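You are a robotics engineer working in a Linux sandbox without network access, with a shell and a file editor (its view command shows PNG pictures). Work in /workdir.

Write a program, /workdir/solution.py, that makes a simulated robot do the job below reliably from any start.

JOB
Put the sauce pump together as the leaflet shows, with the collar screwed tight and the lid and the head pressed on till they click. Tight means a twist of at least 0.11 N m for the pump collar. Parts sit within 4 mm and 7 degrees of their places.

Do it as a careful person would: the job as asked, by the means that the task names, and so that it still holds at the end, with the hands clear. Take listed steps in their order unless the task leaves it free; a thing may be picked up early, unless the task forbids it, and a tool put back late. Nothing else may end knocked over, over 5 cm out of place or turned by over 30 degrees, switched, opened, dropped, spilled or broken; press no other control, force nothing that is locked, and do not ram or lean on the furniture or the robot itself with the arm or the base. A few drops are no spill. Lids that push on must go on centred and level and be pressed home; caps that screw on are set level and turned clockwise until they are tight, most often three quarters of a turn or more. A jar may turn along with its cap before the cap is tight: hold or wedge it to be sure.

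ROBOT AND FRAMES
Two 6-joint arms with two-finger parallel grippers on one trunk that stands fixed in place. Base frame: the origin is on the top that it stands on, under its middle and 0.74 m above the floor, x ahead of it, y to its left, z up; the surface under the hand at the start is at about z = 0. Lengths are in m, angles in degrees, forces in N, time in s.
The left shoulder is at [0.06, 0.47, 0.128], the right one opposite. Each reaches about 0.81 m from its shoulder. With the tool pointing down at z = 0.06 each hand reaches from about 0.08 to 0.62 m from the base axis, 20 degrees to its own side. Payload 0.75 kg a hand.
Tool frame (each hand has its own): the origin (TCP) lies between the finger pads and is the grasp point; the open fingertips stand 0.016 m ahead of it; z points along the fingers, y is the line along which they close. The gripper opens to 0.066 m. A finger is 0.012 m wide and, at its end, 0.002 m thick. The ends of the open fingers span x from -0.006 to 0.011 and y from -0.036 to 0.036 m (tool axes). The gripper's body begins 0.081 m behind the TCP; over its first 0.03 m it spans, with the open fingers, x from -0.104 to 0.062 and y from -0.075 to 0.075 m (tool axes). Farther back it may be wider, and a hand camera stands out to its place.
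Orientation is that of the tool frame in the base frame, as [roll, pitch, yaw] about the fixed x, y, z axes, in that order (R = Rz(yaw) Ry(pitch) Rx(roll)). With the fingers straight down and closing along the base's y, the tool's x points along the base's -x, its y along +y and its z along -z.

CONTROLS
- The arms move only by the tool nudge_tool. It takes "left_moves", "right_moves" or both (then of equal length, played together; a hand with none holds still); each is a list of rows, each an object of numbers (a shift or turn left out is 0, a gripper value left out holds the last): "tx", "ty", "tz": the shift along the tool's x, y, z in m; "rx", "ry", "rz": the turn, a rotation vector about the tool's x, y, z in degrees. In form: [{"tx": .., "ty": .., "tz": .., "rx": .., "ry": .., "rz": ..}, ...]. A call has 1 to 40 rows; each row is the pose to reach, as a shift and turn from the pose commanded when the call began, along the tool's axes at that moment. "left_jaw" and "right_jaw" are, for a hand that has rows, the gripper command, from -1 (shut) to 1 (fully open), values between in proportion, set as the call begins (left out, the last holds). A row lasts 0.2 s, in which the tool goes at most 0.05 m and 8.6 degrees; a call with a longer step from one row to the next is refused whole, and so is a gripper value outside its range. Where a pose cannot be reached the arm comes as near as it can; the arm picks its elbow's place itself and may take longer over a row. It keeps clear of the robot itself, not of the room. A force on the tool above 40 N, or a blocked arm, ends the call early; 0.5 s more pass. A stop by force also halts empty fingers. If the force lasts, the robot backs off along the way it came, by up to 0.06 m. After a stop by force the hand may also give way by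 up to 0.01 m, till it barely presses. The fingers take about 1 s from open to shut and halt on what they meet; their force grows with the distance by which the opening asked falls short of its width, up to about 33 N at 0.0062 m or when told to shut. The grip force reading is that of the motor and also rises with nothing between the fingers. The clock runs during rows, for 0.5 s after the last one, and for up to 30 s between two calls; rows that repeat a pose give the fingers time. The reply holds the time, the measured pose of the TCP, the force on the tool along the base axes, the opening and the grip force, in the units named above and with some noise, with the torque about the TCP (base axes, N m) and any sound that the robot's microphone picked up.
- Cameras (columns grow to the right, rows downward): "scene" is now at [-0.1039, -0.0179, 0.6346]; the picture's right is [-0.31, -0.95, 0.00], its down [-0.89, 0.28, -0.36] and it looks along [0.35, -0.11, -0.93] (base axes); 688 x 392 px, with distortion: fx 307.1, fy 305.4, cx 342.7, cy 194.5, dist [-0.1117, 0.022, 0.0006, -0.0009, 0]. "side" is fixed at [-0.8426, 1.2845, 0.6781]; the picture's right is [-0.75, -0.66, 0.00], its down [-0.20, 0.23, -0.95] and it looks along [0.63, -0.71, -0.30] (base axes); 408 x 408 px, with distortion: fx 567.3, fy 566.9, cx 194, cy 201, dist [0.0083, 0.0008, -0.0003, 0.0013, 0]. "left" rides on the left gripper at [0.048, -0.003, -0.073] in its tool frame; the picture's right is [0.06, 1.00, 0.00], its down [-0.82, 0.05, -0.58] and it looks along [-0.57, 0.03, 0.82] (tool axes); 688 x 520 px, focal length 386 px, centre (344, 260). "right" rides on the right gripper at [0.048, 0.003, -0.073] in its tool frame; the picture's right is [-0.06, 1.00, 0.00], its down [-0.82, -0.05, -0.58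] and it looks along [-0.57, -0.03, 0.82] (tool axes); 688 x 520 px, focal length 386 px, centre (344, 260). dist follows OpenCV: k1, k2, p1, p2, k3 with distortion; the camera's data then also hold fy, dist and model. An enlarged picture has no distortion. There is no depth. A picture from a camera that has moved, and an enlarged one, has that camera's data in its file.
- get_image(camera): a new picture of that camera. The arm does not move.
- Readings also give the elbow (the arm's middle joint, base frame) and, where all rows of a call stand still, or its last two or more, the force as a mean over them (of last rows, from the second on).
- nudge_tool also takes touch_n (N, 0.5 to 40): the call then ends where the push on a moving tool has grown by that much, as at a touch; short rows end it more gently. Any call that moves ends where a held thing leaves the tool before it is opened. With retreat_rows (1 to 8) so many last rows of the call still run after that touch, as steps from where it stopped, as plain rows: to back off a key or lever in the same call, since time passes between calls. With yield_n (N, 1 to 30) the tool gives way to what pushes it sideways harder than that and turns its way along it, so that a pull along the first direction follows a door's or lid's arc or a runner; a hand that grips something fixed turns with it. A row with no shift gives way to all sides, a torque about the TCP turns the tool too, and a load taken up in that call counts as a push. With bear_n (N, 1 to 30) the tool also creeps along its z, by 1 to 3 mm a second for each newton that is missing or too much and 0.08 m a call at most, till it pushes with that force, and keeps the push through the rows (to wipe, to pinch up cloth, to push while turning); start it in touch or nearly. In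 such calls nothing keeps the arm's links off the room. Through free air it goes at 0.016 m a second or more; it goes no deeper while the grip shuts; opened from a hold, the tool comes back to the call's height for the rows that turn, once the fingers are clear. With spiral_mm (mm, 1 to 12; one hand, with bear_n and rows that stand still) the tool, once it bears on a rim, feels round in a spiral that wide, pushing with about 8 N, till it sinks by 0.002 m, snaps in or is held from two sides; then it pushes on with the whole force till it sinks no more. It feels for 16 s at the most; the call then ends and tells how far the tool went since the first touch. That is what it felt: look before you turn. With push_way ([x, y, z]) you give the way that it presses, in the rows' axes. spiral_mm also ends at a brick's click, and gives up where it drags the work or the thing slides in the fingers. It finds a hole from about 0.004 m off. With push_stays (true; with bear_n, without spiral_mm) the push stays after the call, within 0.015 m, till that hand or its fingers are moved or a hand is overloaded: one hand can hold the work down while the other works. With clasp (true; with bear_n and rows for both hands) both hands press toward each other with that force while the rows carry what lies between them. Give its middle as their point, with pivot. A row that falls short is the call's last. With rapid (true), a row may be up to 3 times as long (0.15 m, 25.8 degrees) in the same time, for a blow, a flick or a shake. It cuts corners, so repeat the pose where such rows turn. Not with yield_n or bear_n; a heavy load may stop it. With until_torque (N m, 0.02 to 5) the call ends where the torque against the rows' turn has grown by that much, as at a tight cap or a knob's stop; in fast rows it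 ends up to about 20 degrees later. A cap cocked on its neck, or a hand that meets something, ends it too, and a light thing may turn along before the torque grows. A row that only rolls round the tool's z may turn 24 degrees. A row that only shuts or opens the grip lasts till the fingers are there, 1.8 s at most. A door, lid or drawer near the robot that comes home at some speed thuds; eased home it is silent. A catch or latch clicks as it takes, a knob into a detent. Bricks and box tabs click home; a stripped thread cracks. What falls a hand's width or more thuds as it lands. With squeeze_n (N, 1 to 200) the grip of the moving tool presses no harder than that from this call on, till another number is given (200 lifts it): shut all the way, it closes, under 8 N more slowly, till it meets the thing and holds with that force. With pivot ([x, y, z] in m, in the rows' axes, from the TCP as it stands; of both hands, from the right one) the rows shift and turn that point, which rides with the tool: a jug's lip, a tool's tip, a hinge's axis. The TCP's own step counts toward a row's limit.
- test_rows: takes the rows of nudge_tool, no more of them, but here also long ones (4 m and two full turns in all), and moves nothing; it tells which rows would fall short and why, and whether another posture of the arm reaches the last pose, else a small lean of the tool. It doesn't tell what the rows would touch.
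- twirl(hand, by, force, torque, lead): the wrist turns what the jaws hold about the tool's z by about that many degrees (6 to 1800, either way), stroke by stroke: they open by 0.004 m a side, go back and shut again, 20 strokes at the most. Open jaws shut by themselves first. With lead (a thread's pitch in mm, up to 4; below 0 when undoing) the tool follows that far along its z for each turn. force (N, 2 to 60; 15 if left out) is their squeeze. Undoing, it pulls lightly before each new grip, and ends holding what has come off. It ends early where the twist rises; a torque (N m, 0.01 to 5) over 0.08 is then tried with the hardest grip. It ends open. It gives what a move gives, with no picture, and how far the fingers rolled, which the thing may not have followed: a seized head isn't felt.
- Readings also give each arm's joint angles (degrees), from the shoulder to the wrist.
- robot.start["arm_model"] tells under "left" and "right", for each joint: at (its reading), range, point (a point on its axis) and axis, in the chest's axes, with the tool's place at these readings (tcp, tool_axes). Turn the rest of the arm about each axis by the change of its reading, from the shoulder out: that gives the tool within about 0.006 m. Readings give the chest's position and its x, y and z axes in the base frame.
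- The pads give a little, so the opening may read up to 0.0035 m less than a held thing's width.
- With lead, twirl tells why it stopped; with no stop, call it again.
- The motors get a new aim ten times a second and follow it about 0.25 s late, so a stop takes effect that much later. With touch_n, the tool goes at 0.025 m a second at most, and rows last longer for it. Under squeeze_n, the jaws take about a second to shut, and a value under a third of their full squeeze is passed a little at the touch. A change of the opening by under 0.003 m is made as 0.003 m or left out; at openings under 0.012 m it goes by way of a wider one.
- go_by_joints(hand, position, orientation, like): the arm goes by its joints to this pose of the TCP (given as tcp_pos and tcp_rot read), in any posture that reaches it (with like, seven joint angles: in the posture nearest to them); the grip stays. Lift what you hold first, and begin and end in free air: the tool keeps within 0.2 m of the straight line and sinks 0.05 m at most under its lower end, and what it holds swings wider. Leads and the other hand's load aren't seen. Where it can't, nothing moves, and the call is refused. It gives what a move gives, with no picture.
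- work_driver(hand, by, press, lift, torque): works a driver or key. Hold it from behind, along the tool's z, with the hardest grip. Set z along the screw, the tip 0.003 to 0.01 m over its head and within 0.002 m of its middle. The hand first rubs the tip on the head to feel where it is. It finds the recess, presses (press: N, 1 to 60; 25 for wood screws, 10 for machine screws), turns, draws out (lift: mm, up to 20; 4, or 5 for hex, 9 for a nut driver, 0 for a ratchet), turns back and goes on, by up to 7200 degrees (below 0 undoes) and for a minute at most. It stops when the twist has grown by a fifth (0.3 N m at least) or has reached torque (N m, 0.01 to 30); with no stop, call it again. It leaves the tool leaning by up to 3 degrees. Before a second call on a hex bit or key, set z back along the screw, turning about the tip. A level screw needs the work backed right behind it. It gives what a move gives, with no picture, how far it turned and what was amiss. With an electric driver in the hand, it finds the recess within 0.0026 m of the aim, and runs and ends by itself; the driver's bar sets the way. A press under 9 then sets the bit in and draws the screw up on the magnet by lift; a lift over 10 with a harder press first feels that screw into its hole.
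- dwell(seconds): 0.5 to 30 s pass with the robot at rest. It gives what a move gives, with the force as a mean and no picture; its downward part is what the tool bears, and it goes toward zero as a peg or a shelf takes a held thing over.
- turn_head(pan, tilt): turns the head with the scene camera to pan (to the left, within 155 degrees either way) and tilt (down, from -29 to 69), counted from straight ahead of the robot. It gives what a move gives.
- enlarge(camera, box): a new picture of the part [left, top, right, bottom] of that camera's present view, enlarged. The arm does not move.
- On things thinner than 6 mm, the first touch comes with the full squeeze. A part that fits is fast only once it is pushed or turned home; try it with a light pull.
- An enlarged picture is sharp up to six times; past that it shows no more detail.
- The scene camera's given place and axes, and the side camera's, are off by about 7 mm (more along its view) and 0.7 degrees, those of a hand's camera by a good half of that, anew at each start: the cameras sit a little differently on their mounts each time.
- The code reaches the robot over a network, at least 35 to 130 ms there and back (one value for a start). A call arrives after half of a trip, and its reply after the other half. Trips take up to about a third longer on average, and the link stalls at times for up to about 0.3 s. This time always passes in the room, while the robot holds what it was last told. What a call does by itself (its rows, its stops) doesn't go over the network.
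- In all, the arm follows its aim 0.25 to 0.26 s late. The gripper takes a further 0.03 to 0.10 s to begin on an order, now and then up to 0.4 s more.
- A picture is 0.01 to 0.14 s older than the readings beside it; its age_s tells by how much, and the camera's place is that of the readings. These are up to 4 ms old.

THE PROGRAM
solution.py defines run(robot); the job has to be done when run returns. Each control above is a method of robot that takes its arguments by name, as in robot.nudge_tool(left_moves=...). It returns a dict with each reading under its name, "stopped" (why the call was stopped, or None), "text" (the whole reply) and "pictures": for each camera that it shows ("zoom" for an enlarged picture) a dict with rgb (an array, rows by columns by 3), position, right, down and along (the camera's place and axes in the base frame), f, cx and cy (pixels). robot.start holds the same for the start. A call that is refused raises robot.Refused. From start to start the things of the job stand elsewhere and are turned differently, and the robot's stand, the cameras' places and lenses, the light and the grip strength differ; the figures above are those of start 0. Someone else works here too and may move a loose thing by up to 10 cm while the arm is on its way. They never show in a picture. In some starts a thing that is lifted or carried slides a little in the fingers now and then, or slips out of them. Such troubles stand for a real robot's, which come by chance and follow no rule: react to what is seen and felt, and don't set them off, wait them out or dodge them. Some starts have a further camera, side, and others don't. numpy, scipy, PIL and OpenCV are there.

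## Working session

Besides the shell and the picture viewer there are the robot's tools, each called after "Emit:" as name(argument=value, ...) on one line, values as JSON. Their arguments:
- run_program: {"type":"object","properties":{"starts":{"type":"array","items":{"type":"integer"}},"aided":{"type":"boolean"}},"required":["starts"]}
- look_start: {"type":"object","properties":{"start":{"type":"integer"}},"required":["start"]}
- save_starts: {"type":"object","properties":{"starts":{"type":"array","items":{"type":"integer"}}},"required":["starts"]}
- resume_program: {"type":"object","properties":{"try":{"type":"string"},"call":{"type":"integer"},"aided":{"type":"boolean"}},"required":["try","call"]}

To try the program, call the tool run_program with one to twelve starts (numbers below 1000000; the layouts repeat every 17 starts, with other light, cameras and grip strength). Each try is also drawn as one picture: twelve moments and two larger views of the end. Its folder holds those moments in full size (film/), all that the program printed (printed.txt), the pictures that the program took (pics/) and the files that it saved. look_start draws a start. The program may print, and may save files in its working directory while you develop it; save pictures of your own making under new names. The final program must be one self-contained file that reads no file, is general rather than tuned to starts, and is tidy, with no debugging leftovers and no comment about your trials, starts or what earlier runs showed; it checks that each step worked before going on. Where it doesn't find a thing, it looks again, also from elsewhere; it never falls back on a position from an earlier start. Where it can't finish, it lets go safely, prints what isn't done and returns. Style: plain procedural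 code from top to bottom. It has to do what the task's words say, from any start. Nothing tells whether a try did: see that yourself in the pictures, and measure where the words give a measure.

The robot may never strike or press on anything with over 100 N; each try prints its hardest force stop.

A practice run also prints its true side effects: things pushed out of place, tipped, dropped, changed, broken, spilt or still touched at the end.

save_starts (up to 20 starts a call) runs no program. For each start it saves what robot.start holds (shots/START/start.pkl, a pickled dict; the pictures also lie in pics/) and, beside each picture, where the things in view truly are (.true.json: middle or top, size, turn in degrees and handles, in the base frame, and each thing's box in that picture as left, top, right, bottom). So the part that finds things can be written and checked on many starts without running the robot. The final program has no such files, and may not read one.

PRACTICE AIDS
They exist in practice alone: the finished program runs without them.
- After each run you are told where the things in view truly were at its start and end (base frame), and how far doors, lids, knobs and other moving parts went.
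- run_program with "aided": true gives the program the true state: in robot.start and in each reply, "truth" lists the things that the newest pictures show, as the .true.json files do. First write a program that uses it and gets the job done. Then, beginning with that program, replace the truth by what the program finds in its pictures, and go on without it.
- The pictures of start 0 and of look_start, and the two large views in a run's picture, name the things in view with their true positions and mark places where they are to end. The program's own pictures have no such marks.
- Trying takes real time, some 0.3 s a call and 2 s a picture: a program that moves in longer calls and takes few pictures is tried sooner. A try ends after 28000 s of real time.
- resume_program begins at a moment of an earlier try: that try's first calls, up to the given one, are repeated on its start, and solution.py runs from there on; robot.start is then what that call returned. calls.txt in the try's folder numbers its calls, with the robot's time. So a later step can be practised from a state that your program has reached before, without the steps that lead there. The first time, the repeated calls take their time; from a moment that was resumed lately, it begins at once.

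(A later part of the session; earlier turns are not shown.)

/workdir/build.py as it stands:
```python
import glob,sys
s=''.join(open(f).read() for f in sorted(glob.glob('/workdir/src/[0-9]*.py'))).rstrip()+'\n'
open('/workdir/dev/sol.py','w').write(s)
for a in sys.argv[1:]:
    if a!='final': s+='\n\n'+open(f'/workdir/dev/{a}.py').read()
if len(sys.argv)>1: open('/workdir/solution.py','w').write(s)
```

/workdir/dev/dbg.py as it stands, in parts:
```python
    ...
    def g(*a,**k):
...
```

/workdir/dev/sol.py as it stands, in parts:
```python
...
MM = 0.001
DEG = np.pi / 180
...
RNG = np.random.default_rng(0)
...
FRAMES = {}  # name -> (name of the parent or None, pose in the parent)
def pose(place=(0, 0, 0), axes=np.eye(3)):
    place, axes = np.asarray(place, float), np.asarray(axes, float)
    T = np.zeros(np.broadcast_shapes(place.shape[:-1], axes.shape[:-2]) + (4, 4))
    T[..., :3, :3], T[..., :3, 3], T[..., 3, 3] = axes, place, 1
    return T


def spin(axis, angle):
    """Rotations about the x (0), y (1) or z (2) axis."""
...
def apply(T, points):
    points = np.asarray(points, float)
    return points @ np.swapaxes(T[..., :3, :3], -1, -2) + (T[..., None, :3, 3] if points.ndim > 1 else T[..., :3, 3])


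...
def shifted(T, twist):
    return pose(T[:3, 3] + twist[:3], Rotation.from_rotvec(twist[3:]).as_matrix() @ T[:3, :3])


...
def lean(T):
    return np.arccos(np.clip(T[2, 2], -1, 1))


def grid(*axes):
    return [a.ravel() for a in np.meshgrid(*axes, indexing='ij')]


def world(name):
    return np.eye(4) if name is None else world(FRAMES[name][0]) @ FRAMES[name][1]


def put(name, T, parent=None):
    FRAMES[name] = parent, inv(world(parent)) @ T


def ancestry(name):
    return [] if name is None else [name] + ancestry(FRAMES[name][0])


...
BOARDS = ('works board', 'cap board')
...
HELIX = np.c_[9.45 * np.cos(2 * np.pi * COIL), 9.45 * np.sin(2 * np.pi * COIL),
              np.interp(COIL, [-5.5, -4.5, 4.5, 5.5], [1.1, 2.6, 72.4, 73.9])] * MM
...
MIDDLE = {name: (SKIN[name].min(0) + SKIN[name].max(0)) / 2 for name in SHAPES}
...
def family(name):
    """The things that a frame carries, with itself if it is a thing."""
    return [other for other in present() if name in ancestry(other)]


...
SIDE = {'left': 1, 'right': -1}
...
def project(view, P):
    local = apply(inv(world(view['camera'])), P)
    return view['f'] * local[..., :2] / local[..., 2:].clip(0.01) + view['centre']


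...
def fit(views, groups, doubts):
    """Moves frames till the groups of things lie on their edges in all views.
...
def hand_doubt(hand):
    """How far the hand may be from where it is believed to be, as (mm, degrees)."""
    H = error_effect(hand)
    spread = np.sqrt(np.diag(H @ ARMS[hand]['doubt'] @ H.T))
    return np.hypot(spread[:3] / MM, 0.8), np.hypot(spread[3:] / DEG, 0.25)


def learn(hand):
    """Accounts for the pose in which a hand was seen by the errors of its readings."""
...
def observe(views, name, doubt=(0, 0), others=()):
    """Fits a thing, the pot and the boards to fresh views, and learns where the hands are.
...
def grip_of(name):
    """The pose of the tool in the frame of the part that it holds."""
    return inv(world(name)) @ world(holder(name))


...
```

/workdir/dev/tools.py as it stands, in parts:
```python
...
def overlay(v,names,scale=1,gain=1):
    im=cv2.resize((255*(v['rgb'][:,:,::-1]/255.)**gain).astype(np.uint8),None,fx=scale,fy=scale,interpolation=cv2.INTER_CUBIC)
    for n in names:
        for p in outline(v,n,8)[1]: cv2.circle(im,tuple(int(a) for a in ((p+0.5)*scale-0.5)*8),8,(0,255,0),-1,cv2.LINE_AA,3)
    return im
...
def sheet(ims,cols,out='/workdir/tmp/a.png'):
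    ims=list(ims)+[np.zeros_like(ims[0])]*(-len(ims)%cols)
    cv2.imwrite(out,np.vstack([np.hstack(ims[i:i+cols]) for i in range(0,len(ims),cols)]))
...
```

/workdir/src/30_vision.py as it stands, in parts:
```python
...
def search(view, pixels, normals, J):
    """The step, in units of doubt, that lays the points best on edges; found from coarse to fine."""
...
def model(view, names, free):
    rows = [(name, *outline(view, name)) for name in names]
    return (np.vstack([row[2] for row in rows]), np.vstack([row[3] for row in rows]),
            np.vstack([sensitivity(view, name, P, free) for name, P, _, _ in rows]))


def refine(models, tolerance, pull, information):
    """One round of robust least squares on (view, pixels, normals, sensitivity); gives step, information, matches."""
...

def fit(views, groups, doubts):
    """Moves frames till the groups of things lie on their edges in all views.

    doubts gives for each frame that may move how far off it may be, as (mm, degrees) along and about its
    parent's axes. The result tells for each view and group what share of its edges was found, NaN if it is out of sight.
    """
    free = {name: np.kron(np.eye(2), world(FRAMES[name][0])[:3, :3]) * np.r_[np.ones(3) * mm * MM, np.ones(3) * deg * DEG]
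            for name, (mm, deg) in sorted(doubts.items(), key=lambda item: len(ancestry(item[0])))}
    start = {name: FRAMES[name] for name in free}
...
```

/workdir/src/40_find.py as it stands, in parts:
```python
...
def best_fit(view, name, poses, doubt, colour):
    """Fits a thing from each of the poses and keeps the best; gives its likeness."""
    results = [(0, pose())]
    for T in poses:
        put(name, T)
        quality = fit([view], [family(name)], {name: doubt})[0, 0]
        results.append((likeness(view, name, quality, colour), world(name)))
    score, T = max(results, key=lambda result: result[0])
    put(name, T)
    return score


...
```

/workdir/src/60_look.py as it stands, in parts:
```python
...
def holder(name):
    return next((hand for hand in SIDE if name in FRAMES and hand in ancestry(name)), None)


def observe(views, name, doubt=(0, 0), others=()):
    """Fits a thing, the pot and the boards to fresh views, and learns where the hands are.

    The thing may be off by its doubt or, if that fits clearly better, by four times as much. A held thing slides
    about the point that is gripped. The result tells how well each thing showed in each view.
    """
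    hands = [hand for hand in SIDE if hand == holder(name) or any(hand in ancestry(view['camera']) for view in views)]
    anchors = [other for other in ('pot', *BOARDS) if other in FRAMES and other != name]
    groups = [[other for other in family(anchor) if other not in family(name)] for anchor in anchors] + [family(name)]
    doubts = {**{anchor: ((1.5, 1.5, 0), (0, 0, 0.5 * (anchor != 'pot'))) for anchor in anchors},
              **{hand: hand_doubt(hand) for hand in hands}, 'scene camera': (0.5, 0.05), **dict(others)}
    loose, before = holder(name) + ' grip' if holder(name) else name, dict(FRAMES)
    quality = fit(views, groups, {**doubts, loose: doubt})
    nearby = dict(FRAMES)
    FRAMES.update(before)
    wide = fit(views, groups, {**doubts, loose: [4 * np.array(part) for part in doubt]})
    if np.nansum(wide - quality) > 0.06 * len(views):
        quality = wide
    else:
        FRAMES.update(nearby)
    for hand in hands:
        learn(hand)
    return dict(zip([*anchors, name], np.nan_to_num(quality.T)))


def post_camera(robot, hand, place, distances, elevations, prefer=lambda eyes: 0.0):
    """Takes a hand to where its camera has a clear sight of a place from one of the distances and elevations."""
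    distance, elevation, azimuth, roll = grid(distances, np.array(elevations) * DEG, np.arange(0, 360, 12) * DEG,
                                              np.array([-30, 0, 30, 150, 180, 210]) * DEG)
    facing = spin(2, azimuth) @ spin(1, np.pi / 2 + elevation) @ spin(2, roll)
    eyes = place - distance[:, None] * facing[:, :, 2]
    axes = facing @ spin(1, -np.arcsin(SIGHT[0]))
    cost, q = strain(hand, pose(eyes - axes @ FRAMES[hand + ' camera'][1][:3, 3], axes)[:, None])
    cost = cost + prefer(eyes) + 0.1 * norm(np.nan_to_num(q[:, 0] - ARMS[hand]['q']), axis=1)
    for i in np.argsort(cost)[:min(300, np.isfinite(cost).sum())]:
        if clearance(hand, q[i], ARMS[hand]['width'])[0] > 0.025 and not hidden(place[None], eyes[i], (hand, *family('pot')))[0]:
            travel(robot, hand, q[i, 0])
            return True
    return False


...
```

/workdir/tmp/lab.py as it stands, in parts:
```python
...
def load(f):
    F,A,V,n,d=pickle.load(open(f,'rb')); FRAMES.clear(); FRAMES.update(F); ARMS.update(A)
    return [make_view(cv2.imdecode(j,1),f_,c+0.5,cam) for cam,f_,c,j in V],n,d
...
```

View /workdir/tmp/cat.jpg

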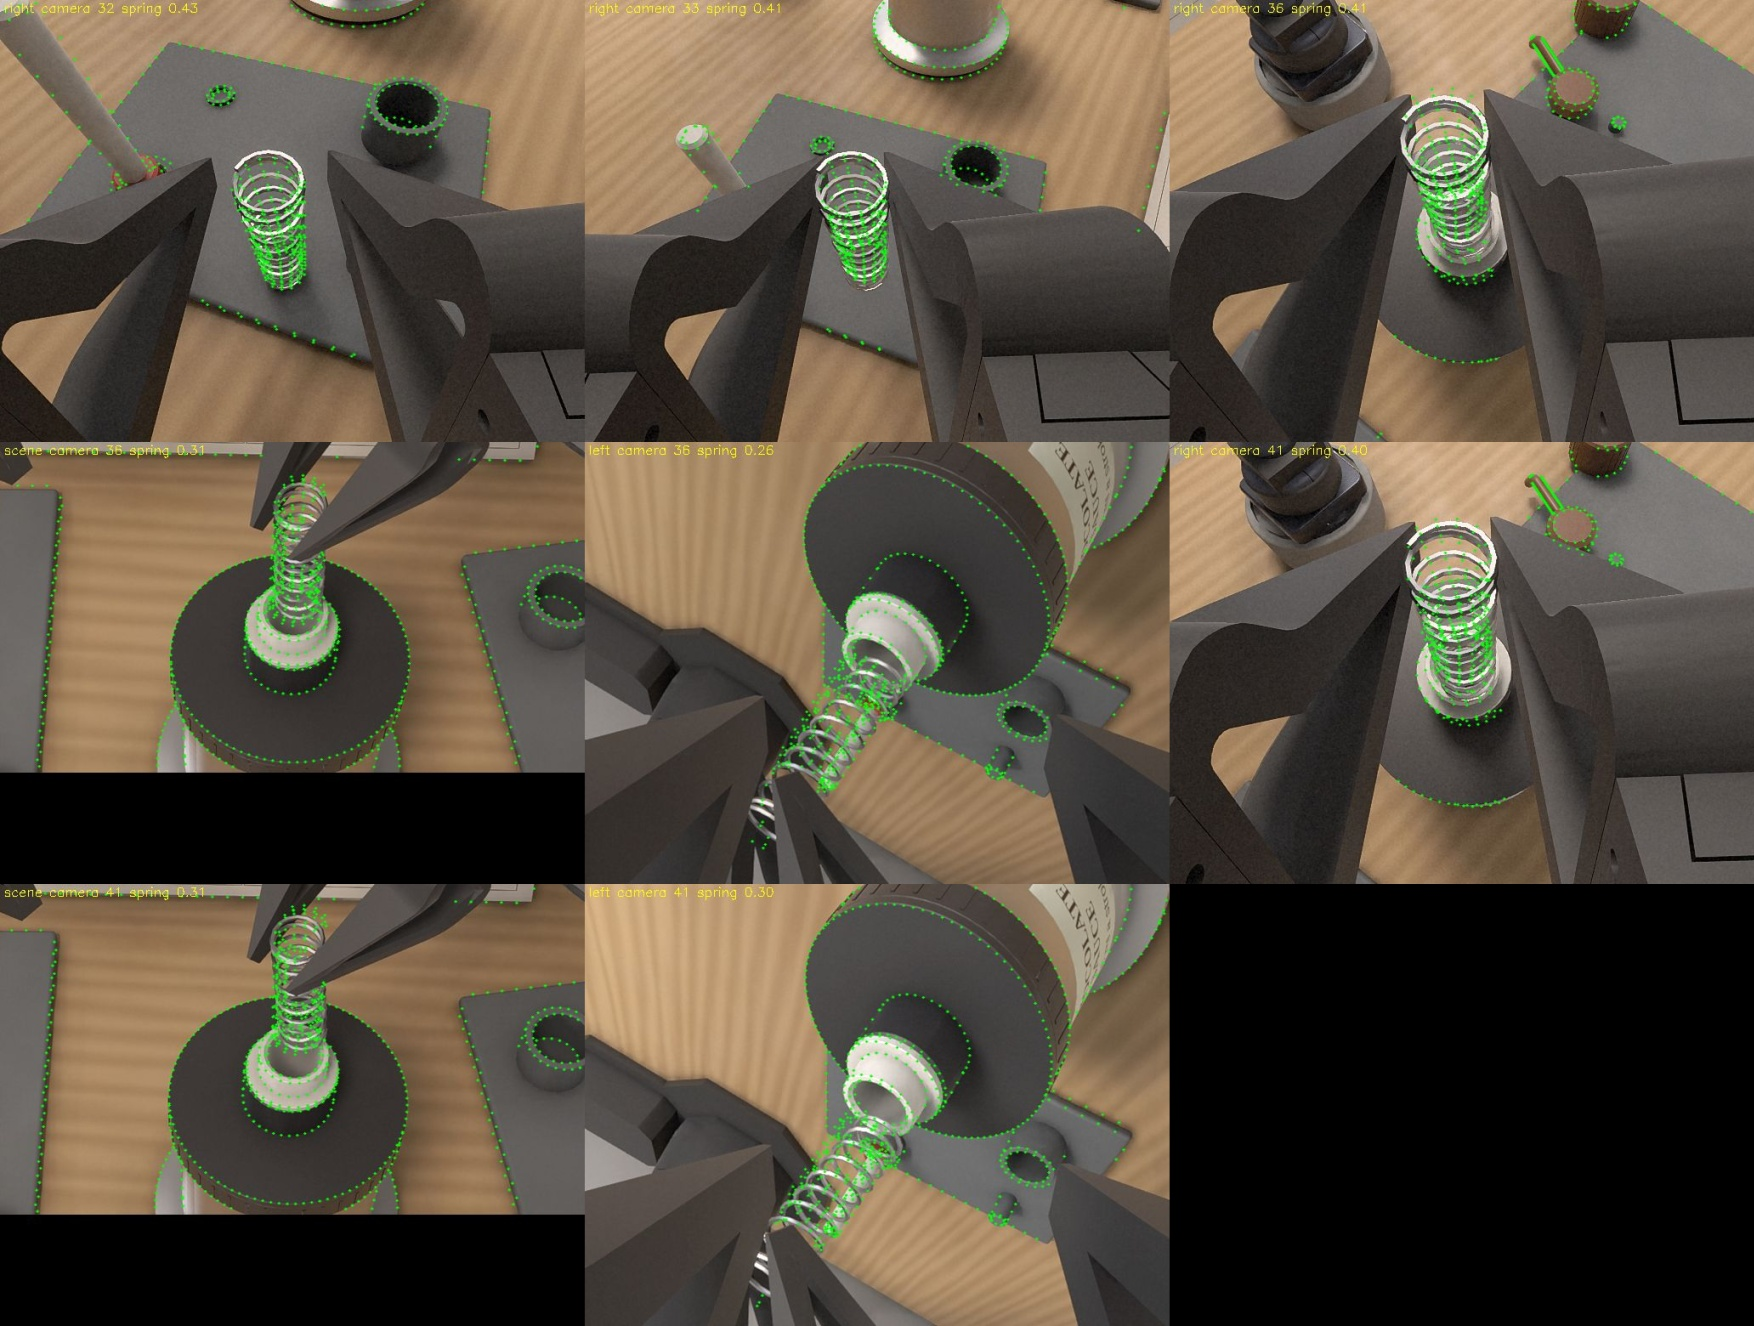

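```bash
cd /workdir && cat tmp/lab.py; cat dev/tools.py | head -60
```

```text
import sys; sys.path.insert(0,'/workdir/dev')
from tools import *
import pickle,glob,re
def load(f):
    F,A,V,n,d=pickle.load(open(f,'rb')); FRAMES.clear(); FRAMES.update(F); ARMS.update(A)
    return [make_view(cv2.imdecode(j,1),f_,c+0.5,cam) for cam,f_,c,j in V],n,d
if __name__=='__main__':
  ims=[]
  for run,yaw in (('016_start1',126),('016_start5',33),('016_start13',-94)):
    row=[]
    for o in (1,2):
        V,n,d=load(f'/workdir/runs/{run}/o{o:03d}.pkl'); observe(V,n,d); v=V[0]
        az,z=np.meshgrid((np.arange(360)-180+yaw-90)*DEG,np.arange(118,16,-1.0)*MM)
        P=np.stack([0.048*np.cos(az),0.048*np.sin(az),z],-1).reshape(-1,3)+world('pot')[:3,3]
        px=project(v,P).reshape(*az.shape,2).astype(np.float32); im=cv2.remap(v['rgb'],px,None,cv2.INTER_LINEAR)
        eye=world(v['camera'])[:3,3]; face=(np.stack([np.cos(az),np.sin(az),0*az],-1).reshape(-1,3)*unit(eye-P)).sum(1).reshape(az.shape)>0.1
        im[~face]=0; im[:8,180]=(0,255,0); row.append(cv2.resize(im[:,:,::-1],None,fx=2,fy=2))
    ims.append(np.hstack(row))
  cv2.imwrite('/workdir/tmp/a.png',np.vstack(ims))
import sys; sys.path[:0]=['/workdir/dev','/workdir/tmp']
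import sol as S; from sol import *; from data import *; from mont import mont
np.set_printoptions(precision=2,suppress=True,linewidth=170)
NAME={'sauce pot':'pot','pot lid':'lid','pump barrel':'barrel','valve ball':'ball','pump spring':'spring','pump plunger':'plunger','pump collar':'collar','pump head':'head','sauce pump works board':'works board','sauce pump cap board':'cap board','sauce pump leaflet':'leaflet'}
def cam_pose(p): return pose(p['position'],Rotation.from_matrix(np.c_[p['right'],p['down'],p['along']]).as_matrix())
def overlay(v,names,scale=1,gain=1):
    im=cv2.resize((255*(v['rgb'][:,:,::-1]/255.)**gain).astype(np.uint8),None,fx=scale,fy=scale,interpolation=cv2.INTER_CUBIC)
    for n in names:
        for p in outline(v,n,8)[1]: cv2.circle(im,tuple(int(a) for a in ((p+0.5)*scale-0.5)*8),8,(0,255,0),-1,cv2.LINE_AA,3)
    return im
def stitch(T):
    f=900; W,H=1500,1200; M=np.zeros((H,W,3),np.uint8)
    for p in T:
        k=f/p['f']; A=np.array([[k,0,750-k*p['cx']+(k-1)/2],[0,k,560-k*p['cy']+(k-1)/2]])
        cv2.warpAffine(p['rgb'],A,(W,H),M,borderMode=cv2.BORDER_TRANSPARENT)
    return make_view(M,f,(750,560),'scene camera')
def read_pose(r,h): return pose(r[h+'_tcp_pos'],Rotation.from_euler('xyz',r[h+'_tcp_rot'],degrees=True).as_matrix())
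def fixed():
    put('pole',pose((0,0,0),spin(1,-11*DEG)))
    for h in SIDE: put(h+' base',pose((0.06,0.47*SIDE[h],0)))
def plot(series,W=420,H=300,lines=False,title=''):
    im=np.full((H,W,3),255,np.uint8); X=np.concatenate([s[0] for s in series]); Y=np.concatenate([s[1] for s in series])
    x0,x1,y0,y1=np.nanmin(X),np.nanmax(X)+1e-9,np.nanmin(Y),np.nanmax(Y)+1e-9
    px=lambda x,y:(int(40+(x-x0)/(x1-x0)*(W-50)),int(H-20-(y-y0)/(y1-y0)*(H-40)))
    cv2.line(im,px(x0,0),px(x1,0),(200,200,200)); cv2.line(im,px(0,y0),px(0,y1),(200,200,200))
    for (x,y),c in zip(series,[(200,0,0),(0,0,220),(0,150,0),(0,140,220),(160,0,160),(0,0,0)]*4):
        P=[px(a,b) for a,b in zip(x,y) if np.isfinite(a+b)]
        for p in P: cv2.circle(im,p,2,c,-1)
        if lines: cv2.polylines(im,[np.array(P)],False,c)
    for t,p in (('%.2f'%y1,(0,22)),('%.2f'%y0,(0,H-20)),('%.2f'%x0,(40,H-4)),('%.2f'%x1,(W-50,H-4)),(title,(W//2-40,12))): cv2.putText(im,t,p,0,0.4,(0,0,0))
    return im
def sheet(ims,cols,out='/workdir/tmp/a.png'):
    ims=list(ims)+[np.zeros_like(ims[0])]*(-len(ims)%cols)
    cv2.imwrite(out,np.vstack([np.hstack(ims[i:i+cols]) for i in range(0,len(ims),cols)]))
def arms0():
    for hand in SIDE: ARMS[hand]=dict(errors=np.zeros(15),doubt=np.diag(np.r_[LASTING,PASSING]**2),lead=SAG.copy())
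```

```bash
cd /workdir && cat > tmp/s1.py <<'E'
from lab import *
import time
ims=[]
for run,o in (('019_start1',31),('019_start1',32),('019_start13',30),('019_start5',33)):
    V,n,d=load(f'/workdir/runs/{run}/o{o:03d}.pkl'); 
    if n!='spring': print(run,o,n); continue
    observe(V,n,*d); F=dict(FRAMES); res=[]
    for k in range(12):
        FRAMES.update(F); put('spring',world('spring')@pose(axes=spin(2,k*30*DEG)),FRAMES['spring'][0]); t=time.time()
        q=fit(V,[['spring']],{'spring':((1.5,1.5,1),(2,2,8))}); res.append((q.sum(),k,dict(FRAMES)))
        print(k,q.T,(apply(world('spring'),MIDDLE['spring'])*1000).round(1),'%.1f'%(lean(world('spring'))/DEG),'%.1fs'%(time.time()-t))
    FRAMES.update(max(res,key=lambda r:r[0])[2]); c=project(V[0],apply(world('spring'),MIDDLE['spring']))
    im=overlay(V[0],['spring'],3); x,y=(c*3).astype(int); im=cv2.copyMakeBorder(im,400,400,400,400,0); ims.append(im[y+50:y+750,x+150:x+650])
sheet(ims,4)
E
cd tmp && python3 s1.py
```

```text
0 [[0.48]] [ 265.5 -285.8   44.4] 2.5 0.0s
1 [[0.54]] [ 264.7 -284.5   43.5] 0.8 0.0s
2 [[0.56]] [ 264.5 -284.2   43.7] 0.9 0.0s
3 [[0.55]] [ 264.4 -284.2   44. ] 1.0 0.0s
4 [[0.54]] [ 264.3 -284.    44.6] 0.6 0.0s
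5 [[0.56]] [ 264.2 -283.9   45.1] 0.4 0.0s
6 [[0.55]] [ 264.1 -283.8   45.2] 0.3 0.0s
7 [[0.52]] [ 264.1 -283.6   45.6] 0.9 0.0s
8 [[0.51]] [ 264.1 -283.8   46.1] 1.6 0.0s
9 [[0.49]] [ 264.  -283.5   46. ] 1.7 0.0s
10 [[0.52]] [ 263.5 -283.    46.4] 0.4 0.0s
11 [[0.48]] [ 265.8 -286.1   44.2] 2.6 0.0s
0 [[0.43]] [ 263.7 -283.7   44.9] 3.0 0.0s
1 [[0.42]] [ 263.7 -284.    45.6] 3.2 0.0s
2 [[0.46]] [ 265.2 -285.8   45.4] 4.5 0.0s
3 [[0.45]] [ 264.7 -285.4   45.4] 4.8 0.0s
4 [[0.45]] [ 264.4 -285.1   44.9] 4.7 0.0s
5 [[0.43]] [ 264.4 -285.    45.5] 4.3 0.0s
6 [[0.43]] [ 264.3 -284.8   45.2] 3.5 0.0s
7 [[0.45]] [ 263.7 -284.2   45.3] 4.6 0.0s
8 [[0.44]] [ 264.4 -284.5   45.5] 3.4 0.0s
9 [[0.45]] [ 264.2 -284.5   45.8] 3.6 0.0s
10 [[0.44]] [ 264.  -284.1   45.9] 4.2 0.0s
11 [[0.44]] [ 263.9 -283.9   45. ] 3.0 0.0s
0 [[0.47]] [ 153.6 -141.5   38.3] 0.7 0.0s
1 [[0.48]] [ 154.  -141.5   38.3] 0.1 0.0s
2 [[0.49]] [ 154.1 -141.5   38.7] 0.1 0.0s
3 [[0.49]] [ 154.5 -141.6   38.8] 0.5 0.0s
4 [[0.45]] [ 154.8 -141.5   38.9] 0.5 0.0s
5 [[0.42]] [ 154.7 -141.5   40. ] 0.5 0.0s
6 [[0.46]] [ 152.7 -141.4   36. ] 1.0 0.0s
7 [[0.47]] [ 152.8 -141.5   36.3] 1.0 0.0s
8 [[0.48]] [ 153.1 -141.6   36.3] 0.7 0.0s
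9 [[0.46]] [ 153.6 -141.7   36.4] 0.4 0.0s
10 [[0.45]] [ 153.6 -141.6   37. ] 0.3 0.0s
11 [[0.47]] [ 153.6 -141.6   37.8] 0.5 0.0s
019_start5 33 ball
```

View /workdir/tmp/a.png

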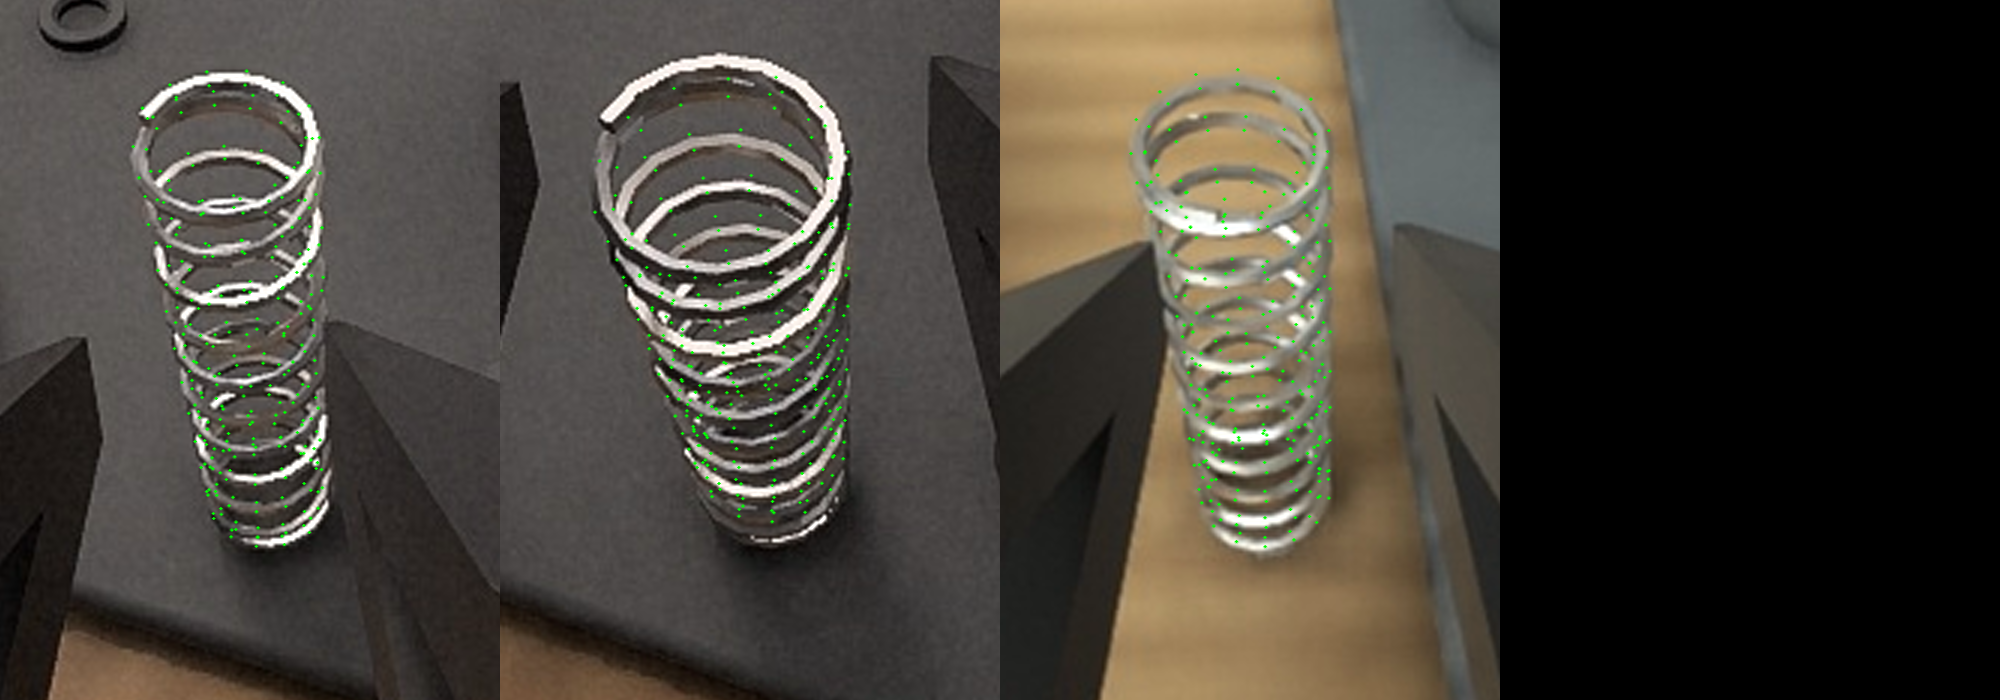

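```bash
cd /workdir && cat > tmp/s2.py <<'E'
from lab import *
ims=[]
for run,o,vi in (('019_start1',31,0),('019_start13',30,0),('019_start13',36,2),('019_start13',36,0)):
    V,n,d=load(f'/workdir/runs/{run}/o{o:03d}.pkl'); 
    observe(V,n,*d); F=dict(FRAMES); res=[]
    for k in range(12):
        FRAMES.update(F); put('spring',world('spring')@pose(axes=spin(2,k*30*DEG)),FRAMES['spring'][0])
        q=fit(V,[['spring']],{'spring':((1.5,1.5,1),(2,2,8))}); res.append((q.sum(),k,dict(FRAMES)))
    FRAMES.update(max(res,key=lambda r:r[0])[2]); v=V[vi]; print([round(r[0],2) for r in res])
    az,z=np.meshgrid((np.arange(480)*0.75-180)*DEG,np.arange(85,-10,-0.1)*MM)
    P=apply(world('spring'),np.stack([0.00945*np.cos(az),0.00945*np.sin(az),z],-1).reshape(-1,3))
    im=cv2.remap(v['rgb'],project(v,P).reshape(*az.shape,2).astype(np.float32),None,cv2.INTER_CUBIC)[:,:,::-1].copy()
    for p in HELIX: cv2.circle(im,(int((np.degrees(np.arctan2(p[1],p[0]))+180)/0.75),int((85-p[2]*1000)*10)),2,(0,255,0),-1)
    ims.append(im)
sheet(ims,4)
E
cd tmp && python3 s2.py
```

```text
[np.float64(0.48), np.float64(0.54), np.float64(0.56), np.float64(0.55), np.float64(0.54), np.float64(0.56), np.float64(0.55), np.float64(0.52), np.float64(0.51), np.float64(0.49), np.float64(0.52), np.float64(0.48)]
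[np.float64(0.47), np.float64(0.47), np.float64(0.49), np.float64(0.49), np.float64(0.46), np.float64(0.43), np.float64(0.46), np.float64(0.46), np.float64(0.48), np.float64(0.45), np.float64(0.46), np.float64(0.46)]
[np.float64(1.56), np.float64(1.52), np.float64(1.48), np.float64(1.33), np.float64(1.24), np.float64(1.03), np.float64(1.15), np.float64(1.04), np.float64(1.03), np.float64(1.47), np.float64(1.51), np.float64(1.54)]
[np.float64(1.56), np.float64(1.52), np.float64(1.5), np.float64(1.22), np.float64(1.24), np.float64(1.23), np.float64(1.02), np.float64(1.04), np.float64(1.0), np.float64(1.23), np.float64(1.5), np.float64(1.54)]
```

View /workdir/tmp/a.png

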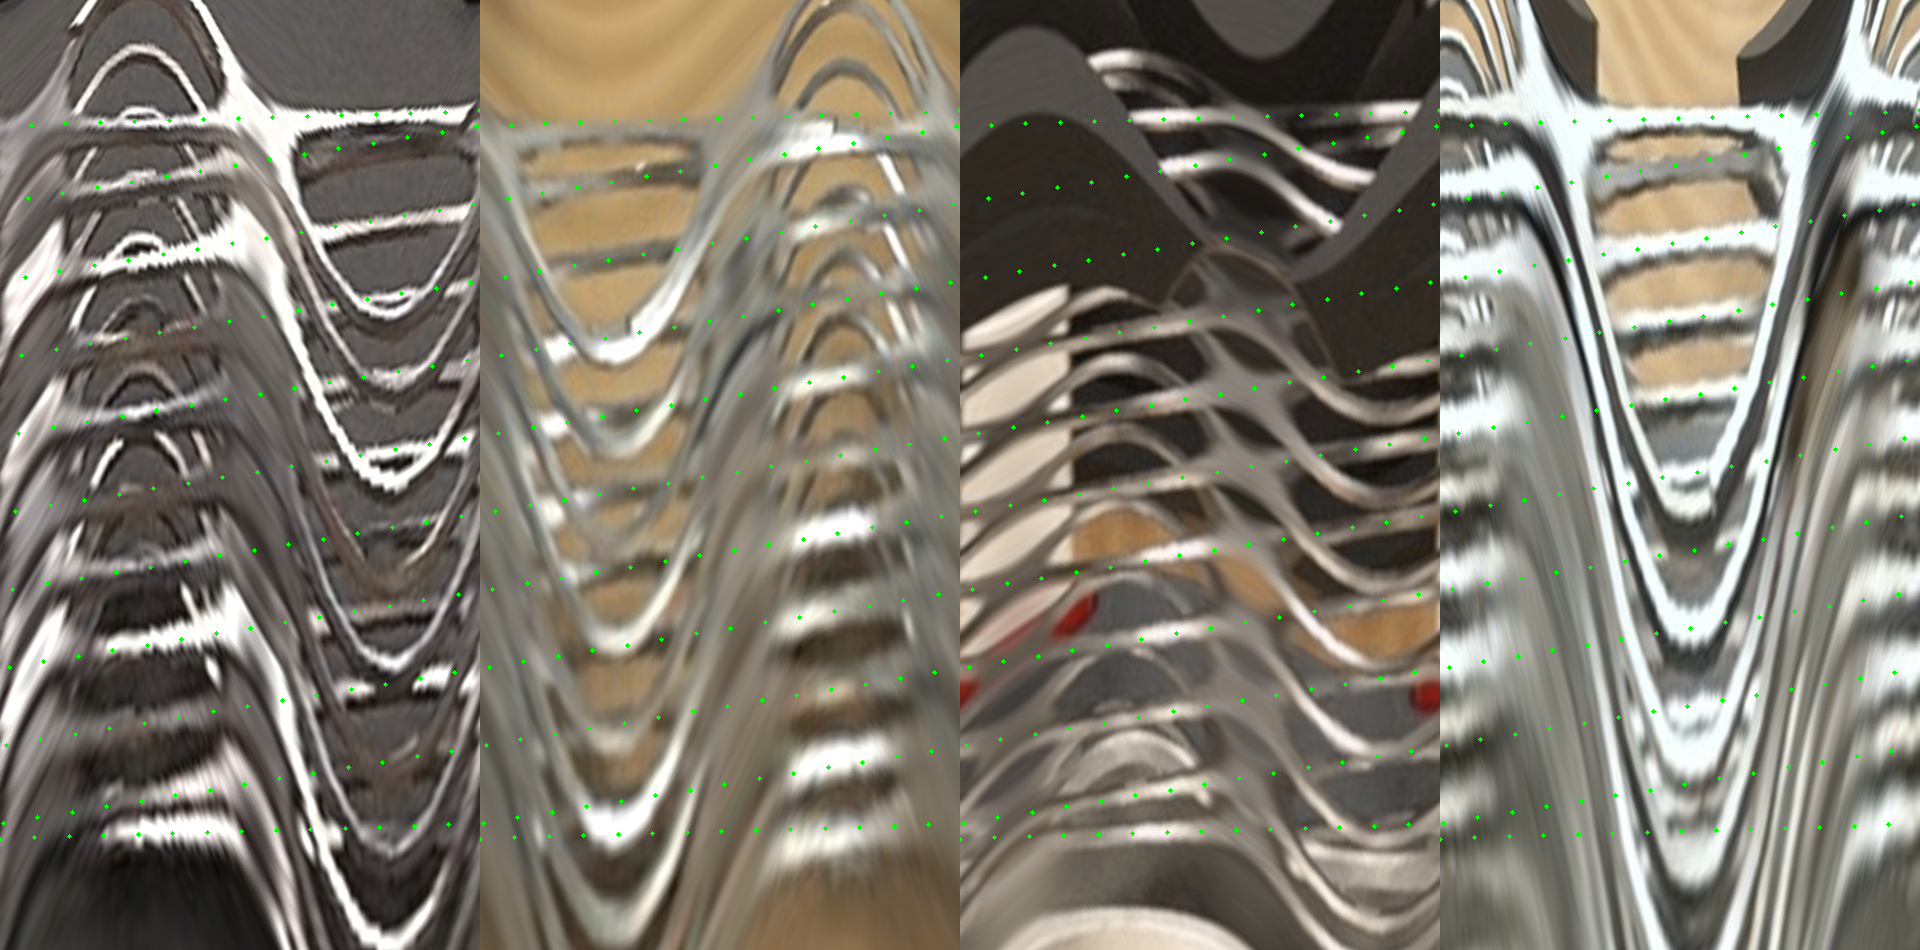

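```bash
cd /workdir && cut -c1-170 runs/019_start5/nudges.txt | sed -n '1,16p' ; echo; cut -c1-170 runs/019_start13/nudges.txt | grep -E "c3(6[7-9]|7|8[3-9])" ; grep -h settle runs/019_*/log.txt | awk '{print $NF}' | sort -n | uniq -c
```

```text
left c34 [ 4.1 -4.7  2.2] -> [0.8 0.6 0.6] | lead -0.23  0.37 -0.13 | want  0.00  0.00 -0.51 -0.20 -0.88  0.01 | got -0.05  0.05 -0.44 -0.48 -0.97  0.15
left c36 [-0.9  3.3 -2.6] -> [0.5 1.2 0.3] | lead -0.25  0.48  0.22 | want  0.00  0.35  0.00  0.63  0.63 -0.59 | got -0.03  0.30  0.15  0.31  0.32 -0.17
left c38 [0.8 1.1 0.3] -> [0.9 0.6 0.5] | lead -0.04  0.48  0.22 | want  0.00  0.00  0.00  0.43  0.02 -0.59 | got -0.01  0.12 -0.15  0.14  0.31 -0.18
left c39 [0.9 0.6 0.5] -> [0.  1.  0.6] | lead -0.03  0.48 -0.22 | want  0.00  0.00  0.00  0.32 -0.10 -0.43 | got -0.04 -0.03  0.05  0.17 -0.35 -0.50
left c40 [0.  1.  0.6] -> [0.3 0.1 0.7] | lead  0.01  0.17 -0.12 | want  0.00  0.00  0.00  0.24  0.18 -0.00 | got  0.01 -0.01  0.04  0.14  0.16  0.05
left c53 [-0.4  1.2 -7.6] -> [-1.  -0.5 -3.1] | lead  0.25  0.48 -0.22 | want  0.00  0.78  0.00 -0.01  0.29 -0.21 | got  0.05  0.29  0.33  0.16  0.08  0.07
left c54 [-1.  -0.5 -3.1] -> [-1.  -0.2  1.1] | lead  0.03  0.48  0.22 | want  0.00  0.31  0.00 -0.27 -0.05 -0.25 | got -0.03  0.53 -0.14  0.05  0.04 -0.02
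left c55 [-1.  -0.2  1.1] -> [-0.5 -0.9  1. ] | lead  0.05  0.48 -0.22 | want  0.00  0.00  0.00 -0.24  0.02 -0.25 | got -0.01  0.07 -0.16 -0.02  0.31 -0.01
left c56 [-0.5 -0.9  1. ] -> [-0.9 -0.6  1.3] | lead  0.07  0.07 -0.22 | want  0.00  0.00  0.00 -0.18 -0.18 -0.25 | got  0.06 -0.17  0.36 -0.06 -0.37  0.04
left c57 [-0.9 -0.6  1.3] -> [0.6 0.9 1.8] | lead  0.00 -0.48  0.22 | want  0.00  0.00  0.00 -0.25 -0.09 -0.25 | got -0.03  0.09 -0.07 -0.40 -0.19 -0.19
left c58 [0.6 0.9 1.8] -> [0.8 0.4 1.9] | lead  0.03 -0.23  0.13 | want  0.00 -0.21  0.00  0.21  0.16 -0.07 | got -0.03  0.08 -0.13  0.06  0.25 -0.12
left c59 [0.8 0.4 1.9] -> [-0.5  0.4  2.1] | lead  0.06 -0.48 -0.22 | want  0.00 -0.21  0.00  0.21  0.02  0.03 | got  0.02 -0.16  0.35  0.26 -0.38  0.05
left c60 [-0.5  0.4  2.1] -> [-0.1  0.1  2.3] | lead  0.04 -0.48  0.22 | want  0.00 -0.24  0.00 -0.09  0.12 -0.01 | got -0.00  0.05 -0.07 -0.06  0.15 -0.01
left c64 [  0.1   0.2 -10.6] -> [ 0.3 -0.5 -0.7] | lead  0.04 -0.48  0.14 | want  0.00  1.10  0.00  0.04  0.01  0.03 | got -0.00  1.08 -0.07  0.01  0.18  0.02
right c93 [ 0.1 -1.  -0.4] -> [ 0.7 -0.5  0.1] | lead -0.25  0.48  0.22 | want  0.00  0.00  0.00 -0.29  0.14  0.07 | got -0.03  0.01  0.05  0.03  0.14 -0.04
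right c106 [-1.2 -0.1 -6.4] -> [-0.4  0.1 -2. ] | lead -0.25 -0.48  0.22 | want  0.00  0.72  0.00  0.18  0.14  0.08 | got -0.03  0.35  0.26  0.17 -0.09 -0.15

right c369 [2.5 0.3 2.9] -> [ 0.4 -0.5 -0.4] | lead -0.12  0.29 -0.48 | want  0.00 -0.32  0.00 -0.67 -0.25  0.60 | got  0.03 -0.59  0.29 -0.63 -0.75  0.31
right c370 [ 0.4 -0.5 -0.4] -> [ 0.4 -1.  -0.7] | lead -0.11 -0.48  0.22 | want  0.00  0.00  0.00 -0.12  0.14  0.34 | got -0.03 -0.05  0.03  0.09 -0.18 -0.03
right c371 [ 0.4 -1.  -0.7] -> [-0.1 -0.8 -0.8] | lead -0.05 -0.09  0.04 | want  0.00  0.00  0.00 -0.15  0.28  0.34 | got  0.03  0.02 -0.05 -0.22  0.09  0.05
right c372 [-0.1 -0.8 -0.8] -> [ 0.4 -0.3 -0.8] | lead -0.08 -0.11  0.09 | want  0.00  0.00  0.00  0.01  0.26  0.32 | got  0.05 -0.02  0.03 -0.01  0.13  0.05
right c373 [ 0.4 -0.3 -0.8] -> [-0.3  0.8 -1.1] | lead -0.13 -0.09  0.04 | want  0.00  0.00  0.00 -0.10  0.09  0.33 | got -0.04 -0.01 -0.03 -0.18  0.30  0.58
right c374 [-0.3  0.8 -1.1] -> [ 0.5 -0.1 -1.1] | lead -0.04 -0.08  0.07 | want  0.00  0.00  0.00  0.16 -0.18 -0.30 | got  0.02  0.01 -0.02  0.23 -0.18 -0.10
right c375 [ 0.5 -0.1 -1.1] -> [ 0.6 -0.1 -1.2] | lead -0.06 -0.09  0.09 | want  0.00  0.00  0.00 -0.12  0.03 -0.17 | got  0.01 -0.01 -0.01 -0.00  0.02  0.01
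right c376 [ 0.6 -0.1 -1.2] -> [ 0.3  0.7 -1.2] | lead -0.07 -0.08  0.08 | want  0.00  0.00  0.00 -0.15  0.03 -0.17 | got  0.01 -0.05  0.09 -0.14  0.09 -0.18
right c385 [2.  0.4 0.1] -> [-0.1 -1.6 -0.1] | lead -0.09  0.03 -0.15 | want  0.00  0.00  0.00 -0.52 -0.17 -0.35 | got  0.03 -0.01  0.01 -0.58 -0.67 -0.30
right c386 [-0.1 -1.6 -0.1] -> [-0.2  0.5  0.2] | lead -0.11  0.04 -0.07 | want  0.00  0.00  0.00 -0.01  0.48 -0.00 | got  0.01 -0.02  0.07 -0.18  0.50  0.02
right c387 [-0.2  0.5  0.2] -> [ 0.6 -0.2 -0.4] | lead -0.09  0.06 -0.14 | want  0.00  0.00  0.00  0.14 -0.10 -0.02 | got  0.02  0.06 -0.20  0.22  0.09  0.00
right c388 [ 0.6 -0.2 -0.4] -> [-0.   0.3 -0.2] | lead -0.10 -0.00 -0.22 | want  0.00  0.00  0.00 -0.13  0.05  0.00 | got  0.01 -0.03  0.09 -0.22  0.00  0.03
right c389 [-0.   0.3 -0.2] -> [ 0.5  0.1 -0. ] | lead -0.08  0.03 -0.15 | want  0.00  0.00  0.00  0.07 -0.05 -0.02 | got  0.00  0.03 -0.01  0.14 -0.01 -0.01
      6 0
      1 f=miss(hand,tool,point)
      2 settle
    118 1
     51 2
      1 2))
     21 3
     12 4
      6 5
      3 6
      3 7
     17 8
      1 9
```

```bash
cd /workdir && python3 - <<'E'
import re
p='src/30_vision.py'; s=open(p).read()
i=s.index('def fit(views')
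s=s[:i]+'''def fit(views, groups, doubts, information=None):
    """Moves frames till the groups of things lie on their edges in all views.

    doubts gives for each frame that may move how far off it may be, as (mm, degrees) along and about its
    parent's axes; information is what an earlier fit of the same frames has left. The result tells for each view
    and group what share of its edges was found (NaN if it is out of sight), and the information that is left now.
    """
    free = {name: np.kron(np.eye(2), world(FRAMES[name][0])[:3, :3]) * np.r_[np.ones(3) * mm * MM, np.ones(3) * deg * DEG]
            for name, (mm, deg) in sorted(doubts.items(), key=lambda item: len(ancestry(item[0])))}
    start = {name: FRAMES[name] for name in free}

    def move_to(x):
        for name, step in zip(free, x.reshape(-1, 6)):
            FRAMES[name] = start[name]
            put(name, shifted(world(name), free[name] @ step), start[name][0])
        return x

    x = np.zeros(6 * len(free))
    prior = information = np.eye(len(x)) if information is None else information
    quality, pairs = np.full((len(views), len(groups)), np.nan), []
    for i, j in zip(*grid(RNG.permutation(len(views)), range(len(groups)))):
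        pixels, normals, J = model(views[i], groups[j], free)
        if len(pixels) < 15:
            continue
        before, root, total = x, np.linalg.cholesky(inv(information)), information
        x, quality[i, j] = move_to(x + root @ search(views[i], pixels, normals, J @ root)), 0
        for tolerance in (2.5, 1.4):
            found = views[i], *model(views[i], groups[j], free)
            if len(found[1]):
                step, total, (quality[i, j],) = refine([found], tolerance, information @ (before - x), information)
                x = move_to(x + step)
        if quality[i, j] > 0.2:
            information, pairs = total, pairs + [(i, j)]
        else:
            x = move_to(before)
    for tolerance in (1.1, 0.7):
        models = {(i, j): (views[i], *model(views[i], groups[j], free)) for i, j in pairs}
        models = {pair: found for pair, found in models.items() if len(found[1])}
        if models:
            step, information, quality[tuple(zip(*models))] = refine(list(models.values()), tolerance, -prior @ x, prior)
            x = move_to(x + step)
    return quality, information


'''
open(p,'w').write(s)
p='src/40_find.py'; s=open(p).read()
s=s.replace("{name: doubt})[0, 0]","{name: doubt})[0][0, 0]")
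open(p,'w').write(s)
p='src/60_look.py'; s=open(p).read()
i=s.index('def observe('); j=s.index('def post_camera')
s=s[:i]+'''def observe(views, name, doubt=(0, 0), others=()):
    """Fits the pot, the boards and then a thing to fresh views, and learns where the hands are.

    Each fit is tried several times and the best is kept. The thing may be off by its doubt or, if that fits clearly
    better, by four times as much; a held thing slides about the point that is gripped. The result tells how well
    each thing showed in each view.
    """
    hands = [hand for hand in SIDE if hand == holder(name) or any(hand in ancestry(view['camera']) for view in views)]
    anchors = [other for other in ('pot', *BOARDS) if other in FRAMES and other != name]
    groups = [[other for other in family(anchor) if other not in family(name)] for anchor in anchors]
    loose = holder(name) + ' grip' if holder(name) else name
    doubts = {**{anchor: ((1.5, 1.5, 0), (0, 0, 0.5 * (anchor != 'pot'))) for anchor in anchors},
              **{hand: hand_doubt(hand) for hand in hands}, 'scene camera': (0.5, 0.05), **dict(others), loose: doubt}

    def best_of(variants, groups, information):
        before, results = dict(FRAMES), []
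        for scale, phase in variants:
            FRAMES.update(before)
            put(name, world(name) @ pose(axes=spin(2, phase)), FRAMES[name][0])
            quality, left = fit(views, groups, {**doubts, loose: [scale * np.array(part) for part in doubt]}, information)
            results.append((np.nansum(quality - 0.015 * scale), quality, left, dict(FRAMES)))
        _, quality, left, frames = max(results, key=lambda result: result[0])
        FRAMES.update(frames)
        return np.nan_to_num(quality.T), left

    shown, information = best_of([(1, 0)] * len(views), groups, None) if anchors else ([], None)
    phases = np.arange(12) * 30 * DEG if name == 'spring' else np.zeros(1 + len(views))
    (quality,), _ = best_of(zip(*grid((1, 4), phases)), [family(name)], information)
    for hand in hands:
        learn(hand)
    return {**dict(zip(anchors, shown)), name: quality}


'''+s[j:]
open(p,'w').write(s)
E
python3 build.py
cat > tmp/s3.py <<'E'
from lab import *
import time
def replay(run,os_,show=True):
  for o in os_:
    V,n,d=load(f'/workdir/runs/{run}/o{o:03d}.pkl'); b=apply(world(n),MIDDLE[n])-world('pot')[:3,3]; t=time.time()
    Q=observe(V,n,*d); g=grip_of(n) if holder(n) else None
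    print(run,o,n,(Q[n]*100).astype(int),'pot',(Q['pot']*100).astype(int),'moved',((apply(world(n),MIDDLE[n])-world('pot')[:3,3]-b)*1000).round(1),'lean %.1f'%(lean(world(n))/DEG),'%.1fs'%(time.time()-t),'' if g is None else 'y %.1f tilt %.1f'%(inv(g)[1,3]*1000+inv(g)[1,2]*g[2,3]*1000,inv(g)[1,2]/DEG))
    if show:
      for v in V:
        im=np.zeros((520,688,3),np.uint8); a=overlay(v,[n]); im[:a.shape[0]]=a; ims.append(cv2.resize(im,None,fx=0.7,fy=0.7,interpolation=cv2.INTER_AREA))
ims=[]
if __name__=='__main__':
  replay('019_start13',(43,44,45,47)); replay('019_start1',(31,32,33,34,41)); sheet(ims,4)
E
cd tmp && python3 s3.py
```

```text
019_start13 43 plunger [54] pot [0] moved [-5.4 -3.9 -0.7] lean 8.5 0.2s 
019_start13 44 plunger [34] pot [0] moved [-0.3  0.5  1.6] lean 7.1 0.1s y -0.0 tilt -0.6
019_start13 45 plunger [34 61 41] pot [72 70 65] moved [-9.6 -4.2  5.7] lean 0.6 1.9s y 0.6 tilt -0.2
019_start13 47 plunger [46  0 46] pot [76 72 67] moved [-3.6 -1.8 -1.1] lean 9.6 1.7s y -0.2 tilt -0.8
019_start1 31 spring [55] pot [0] moved [-1.5  0.9 -0.2] lean 0.5 1.1s 
019_start1 32 spring [48] pot [62] moved [ 1.2 -4.3  0.1] lean 1.3 1.4s 
019_start1 33 spring [45] pot [65] moved [-2.6  1.3  2.9] lean 4.2 1.2s y -0.4 tilt 0.6
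019_start1 34 spring [42 52 53] pot [57 72 72] moved [ 0.4  3.2 -0.3] lean 1.1 3.5s y -0.3 tilt -0.0
019_start1 41 spring [44 50 58] pot [58 71 69] moved [ 1.6 -0.6 -4. ] lean 7.2 3.3s y -0.7 tilt 0.8
```

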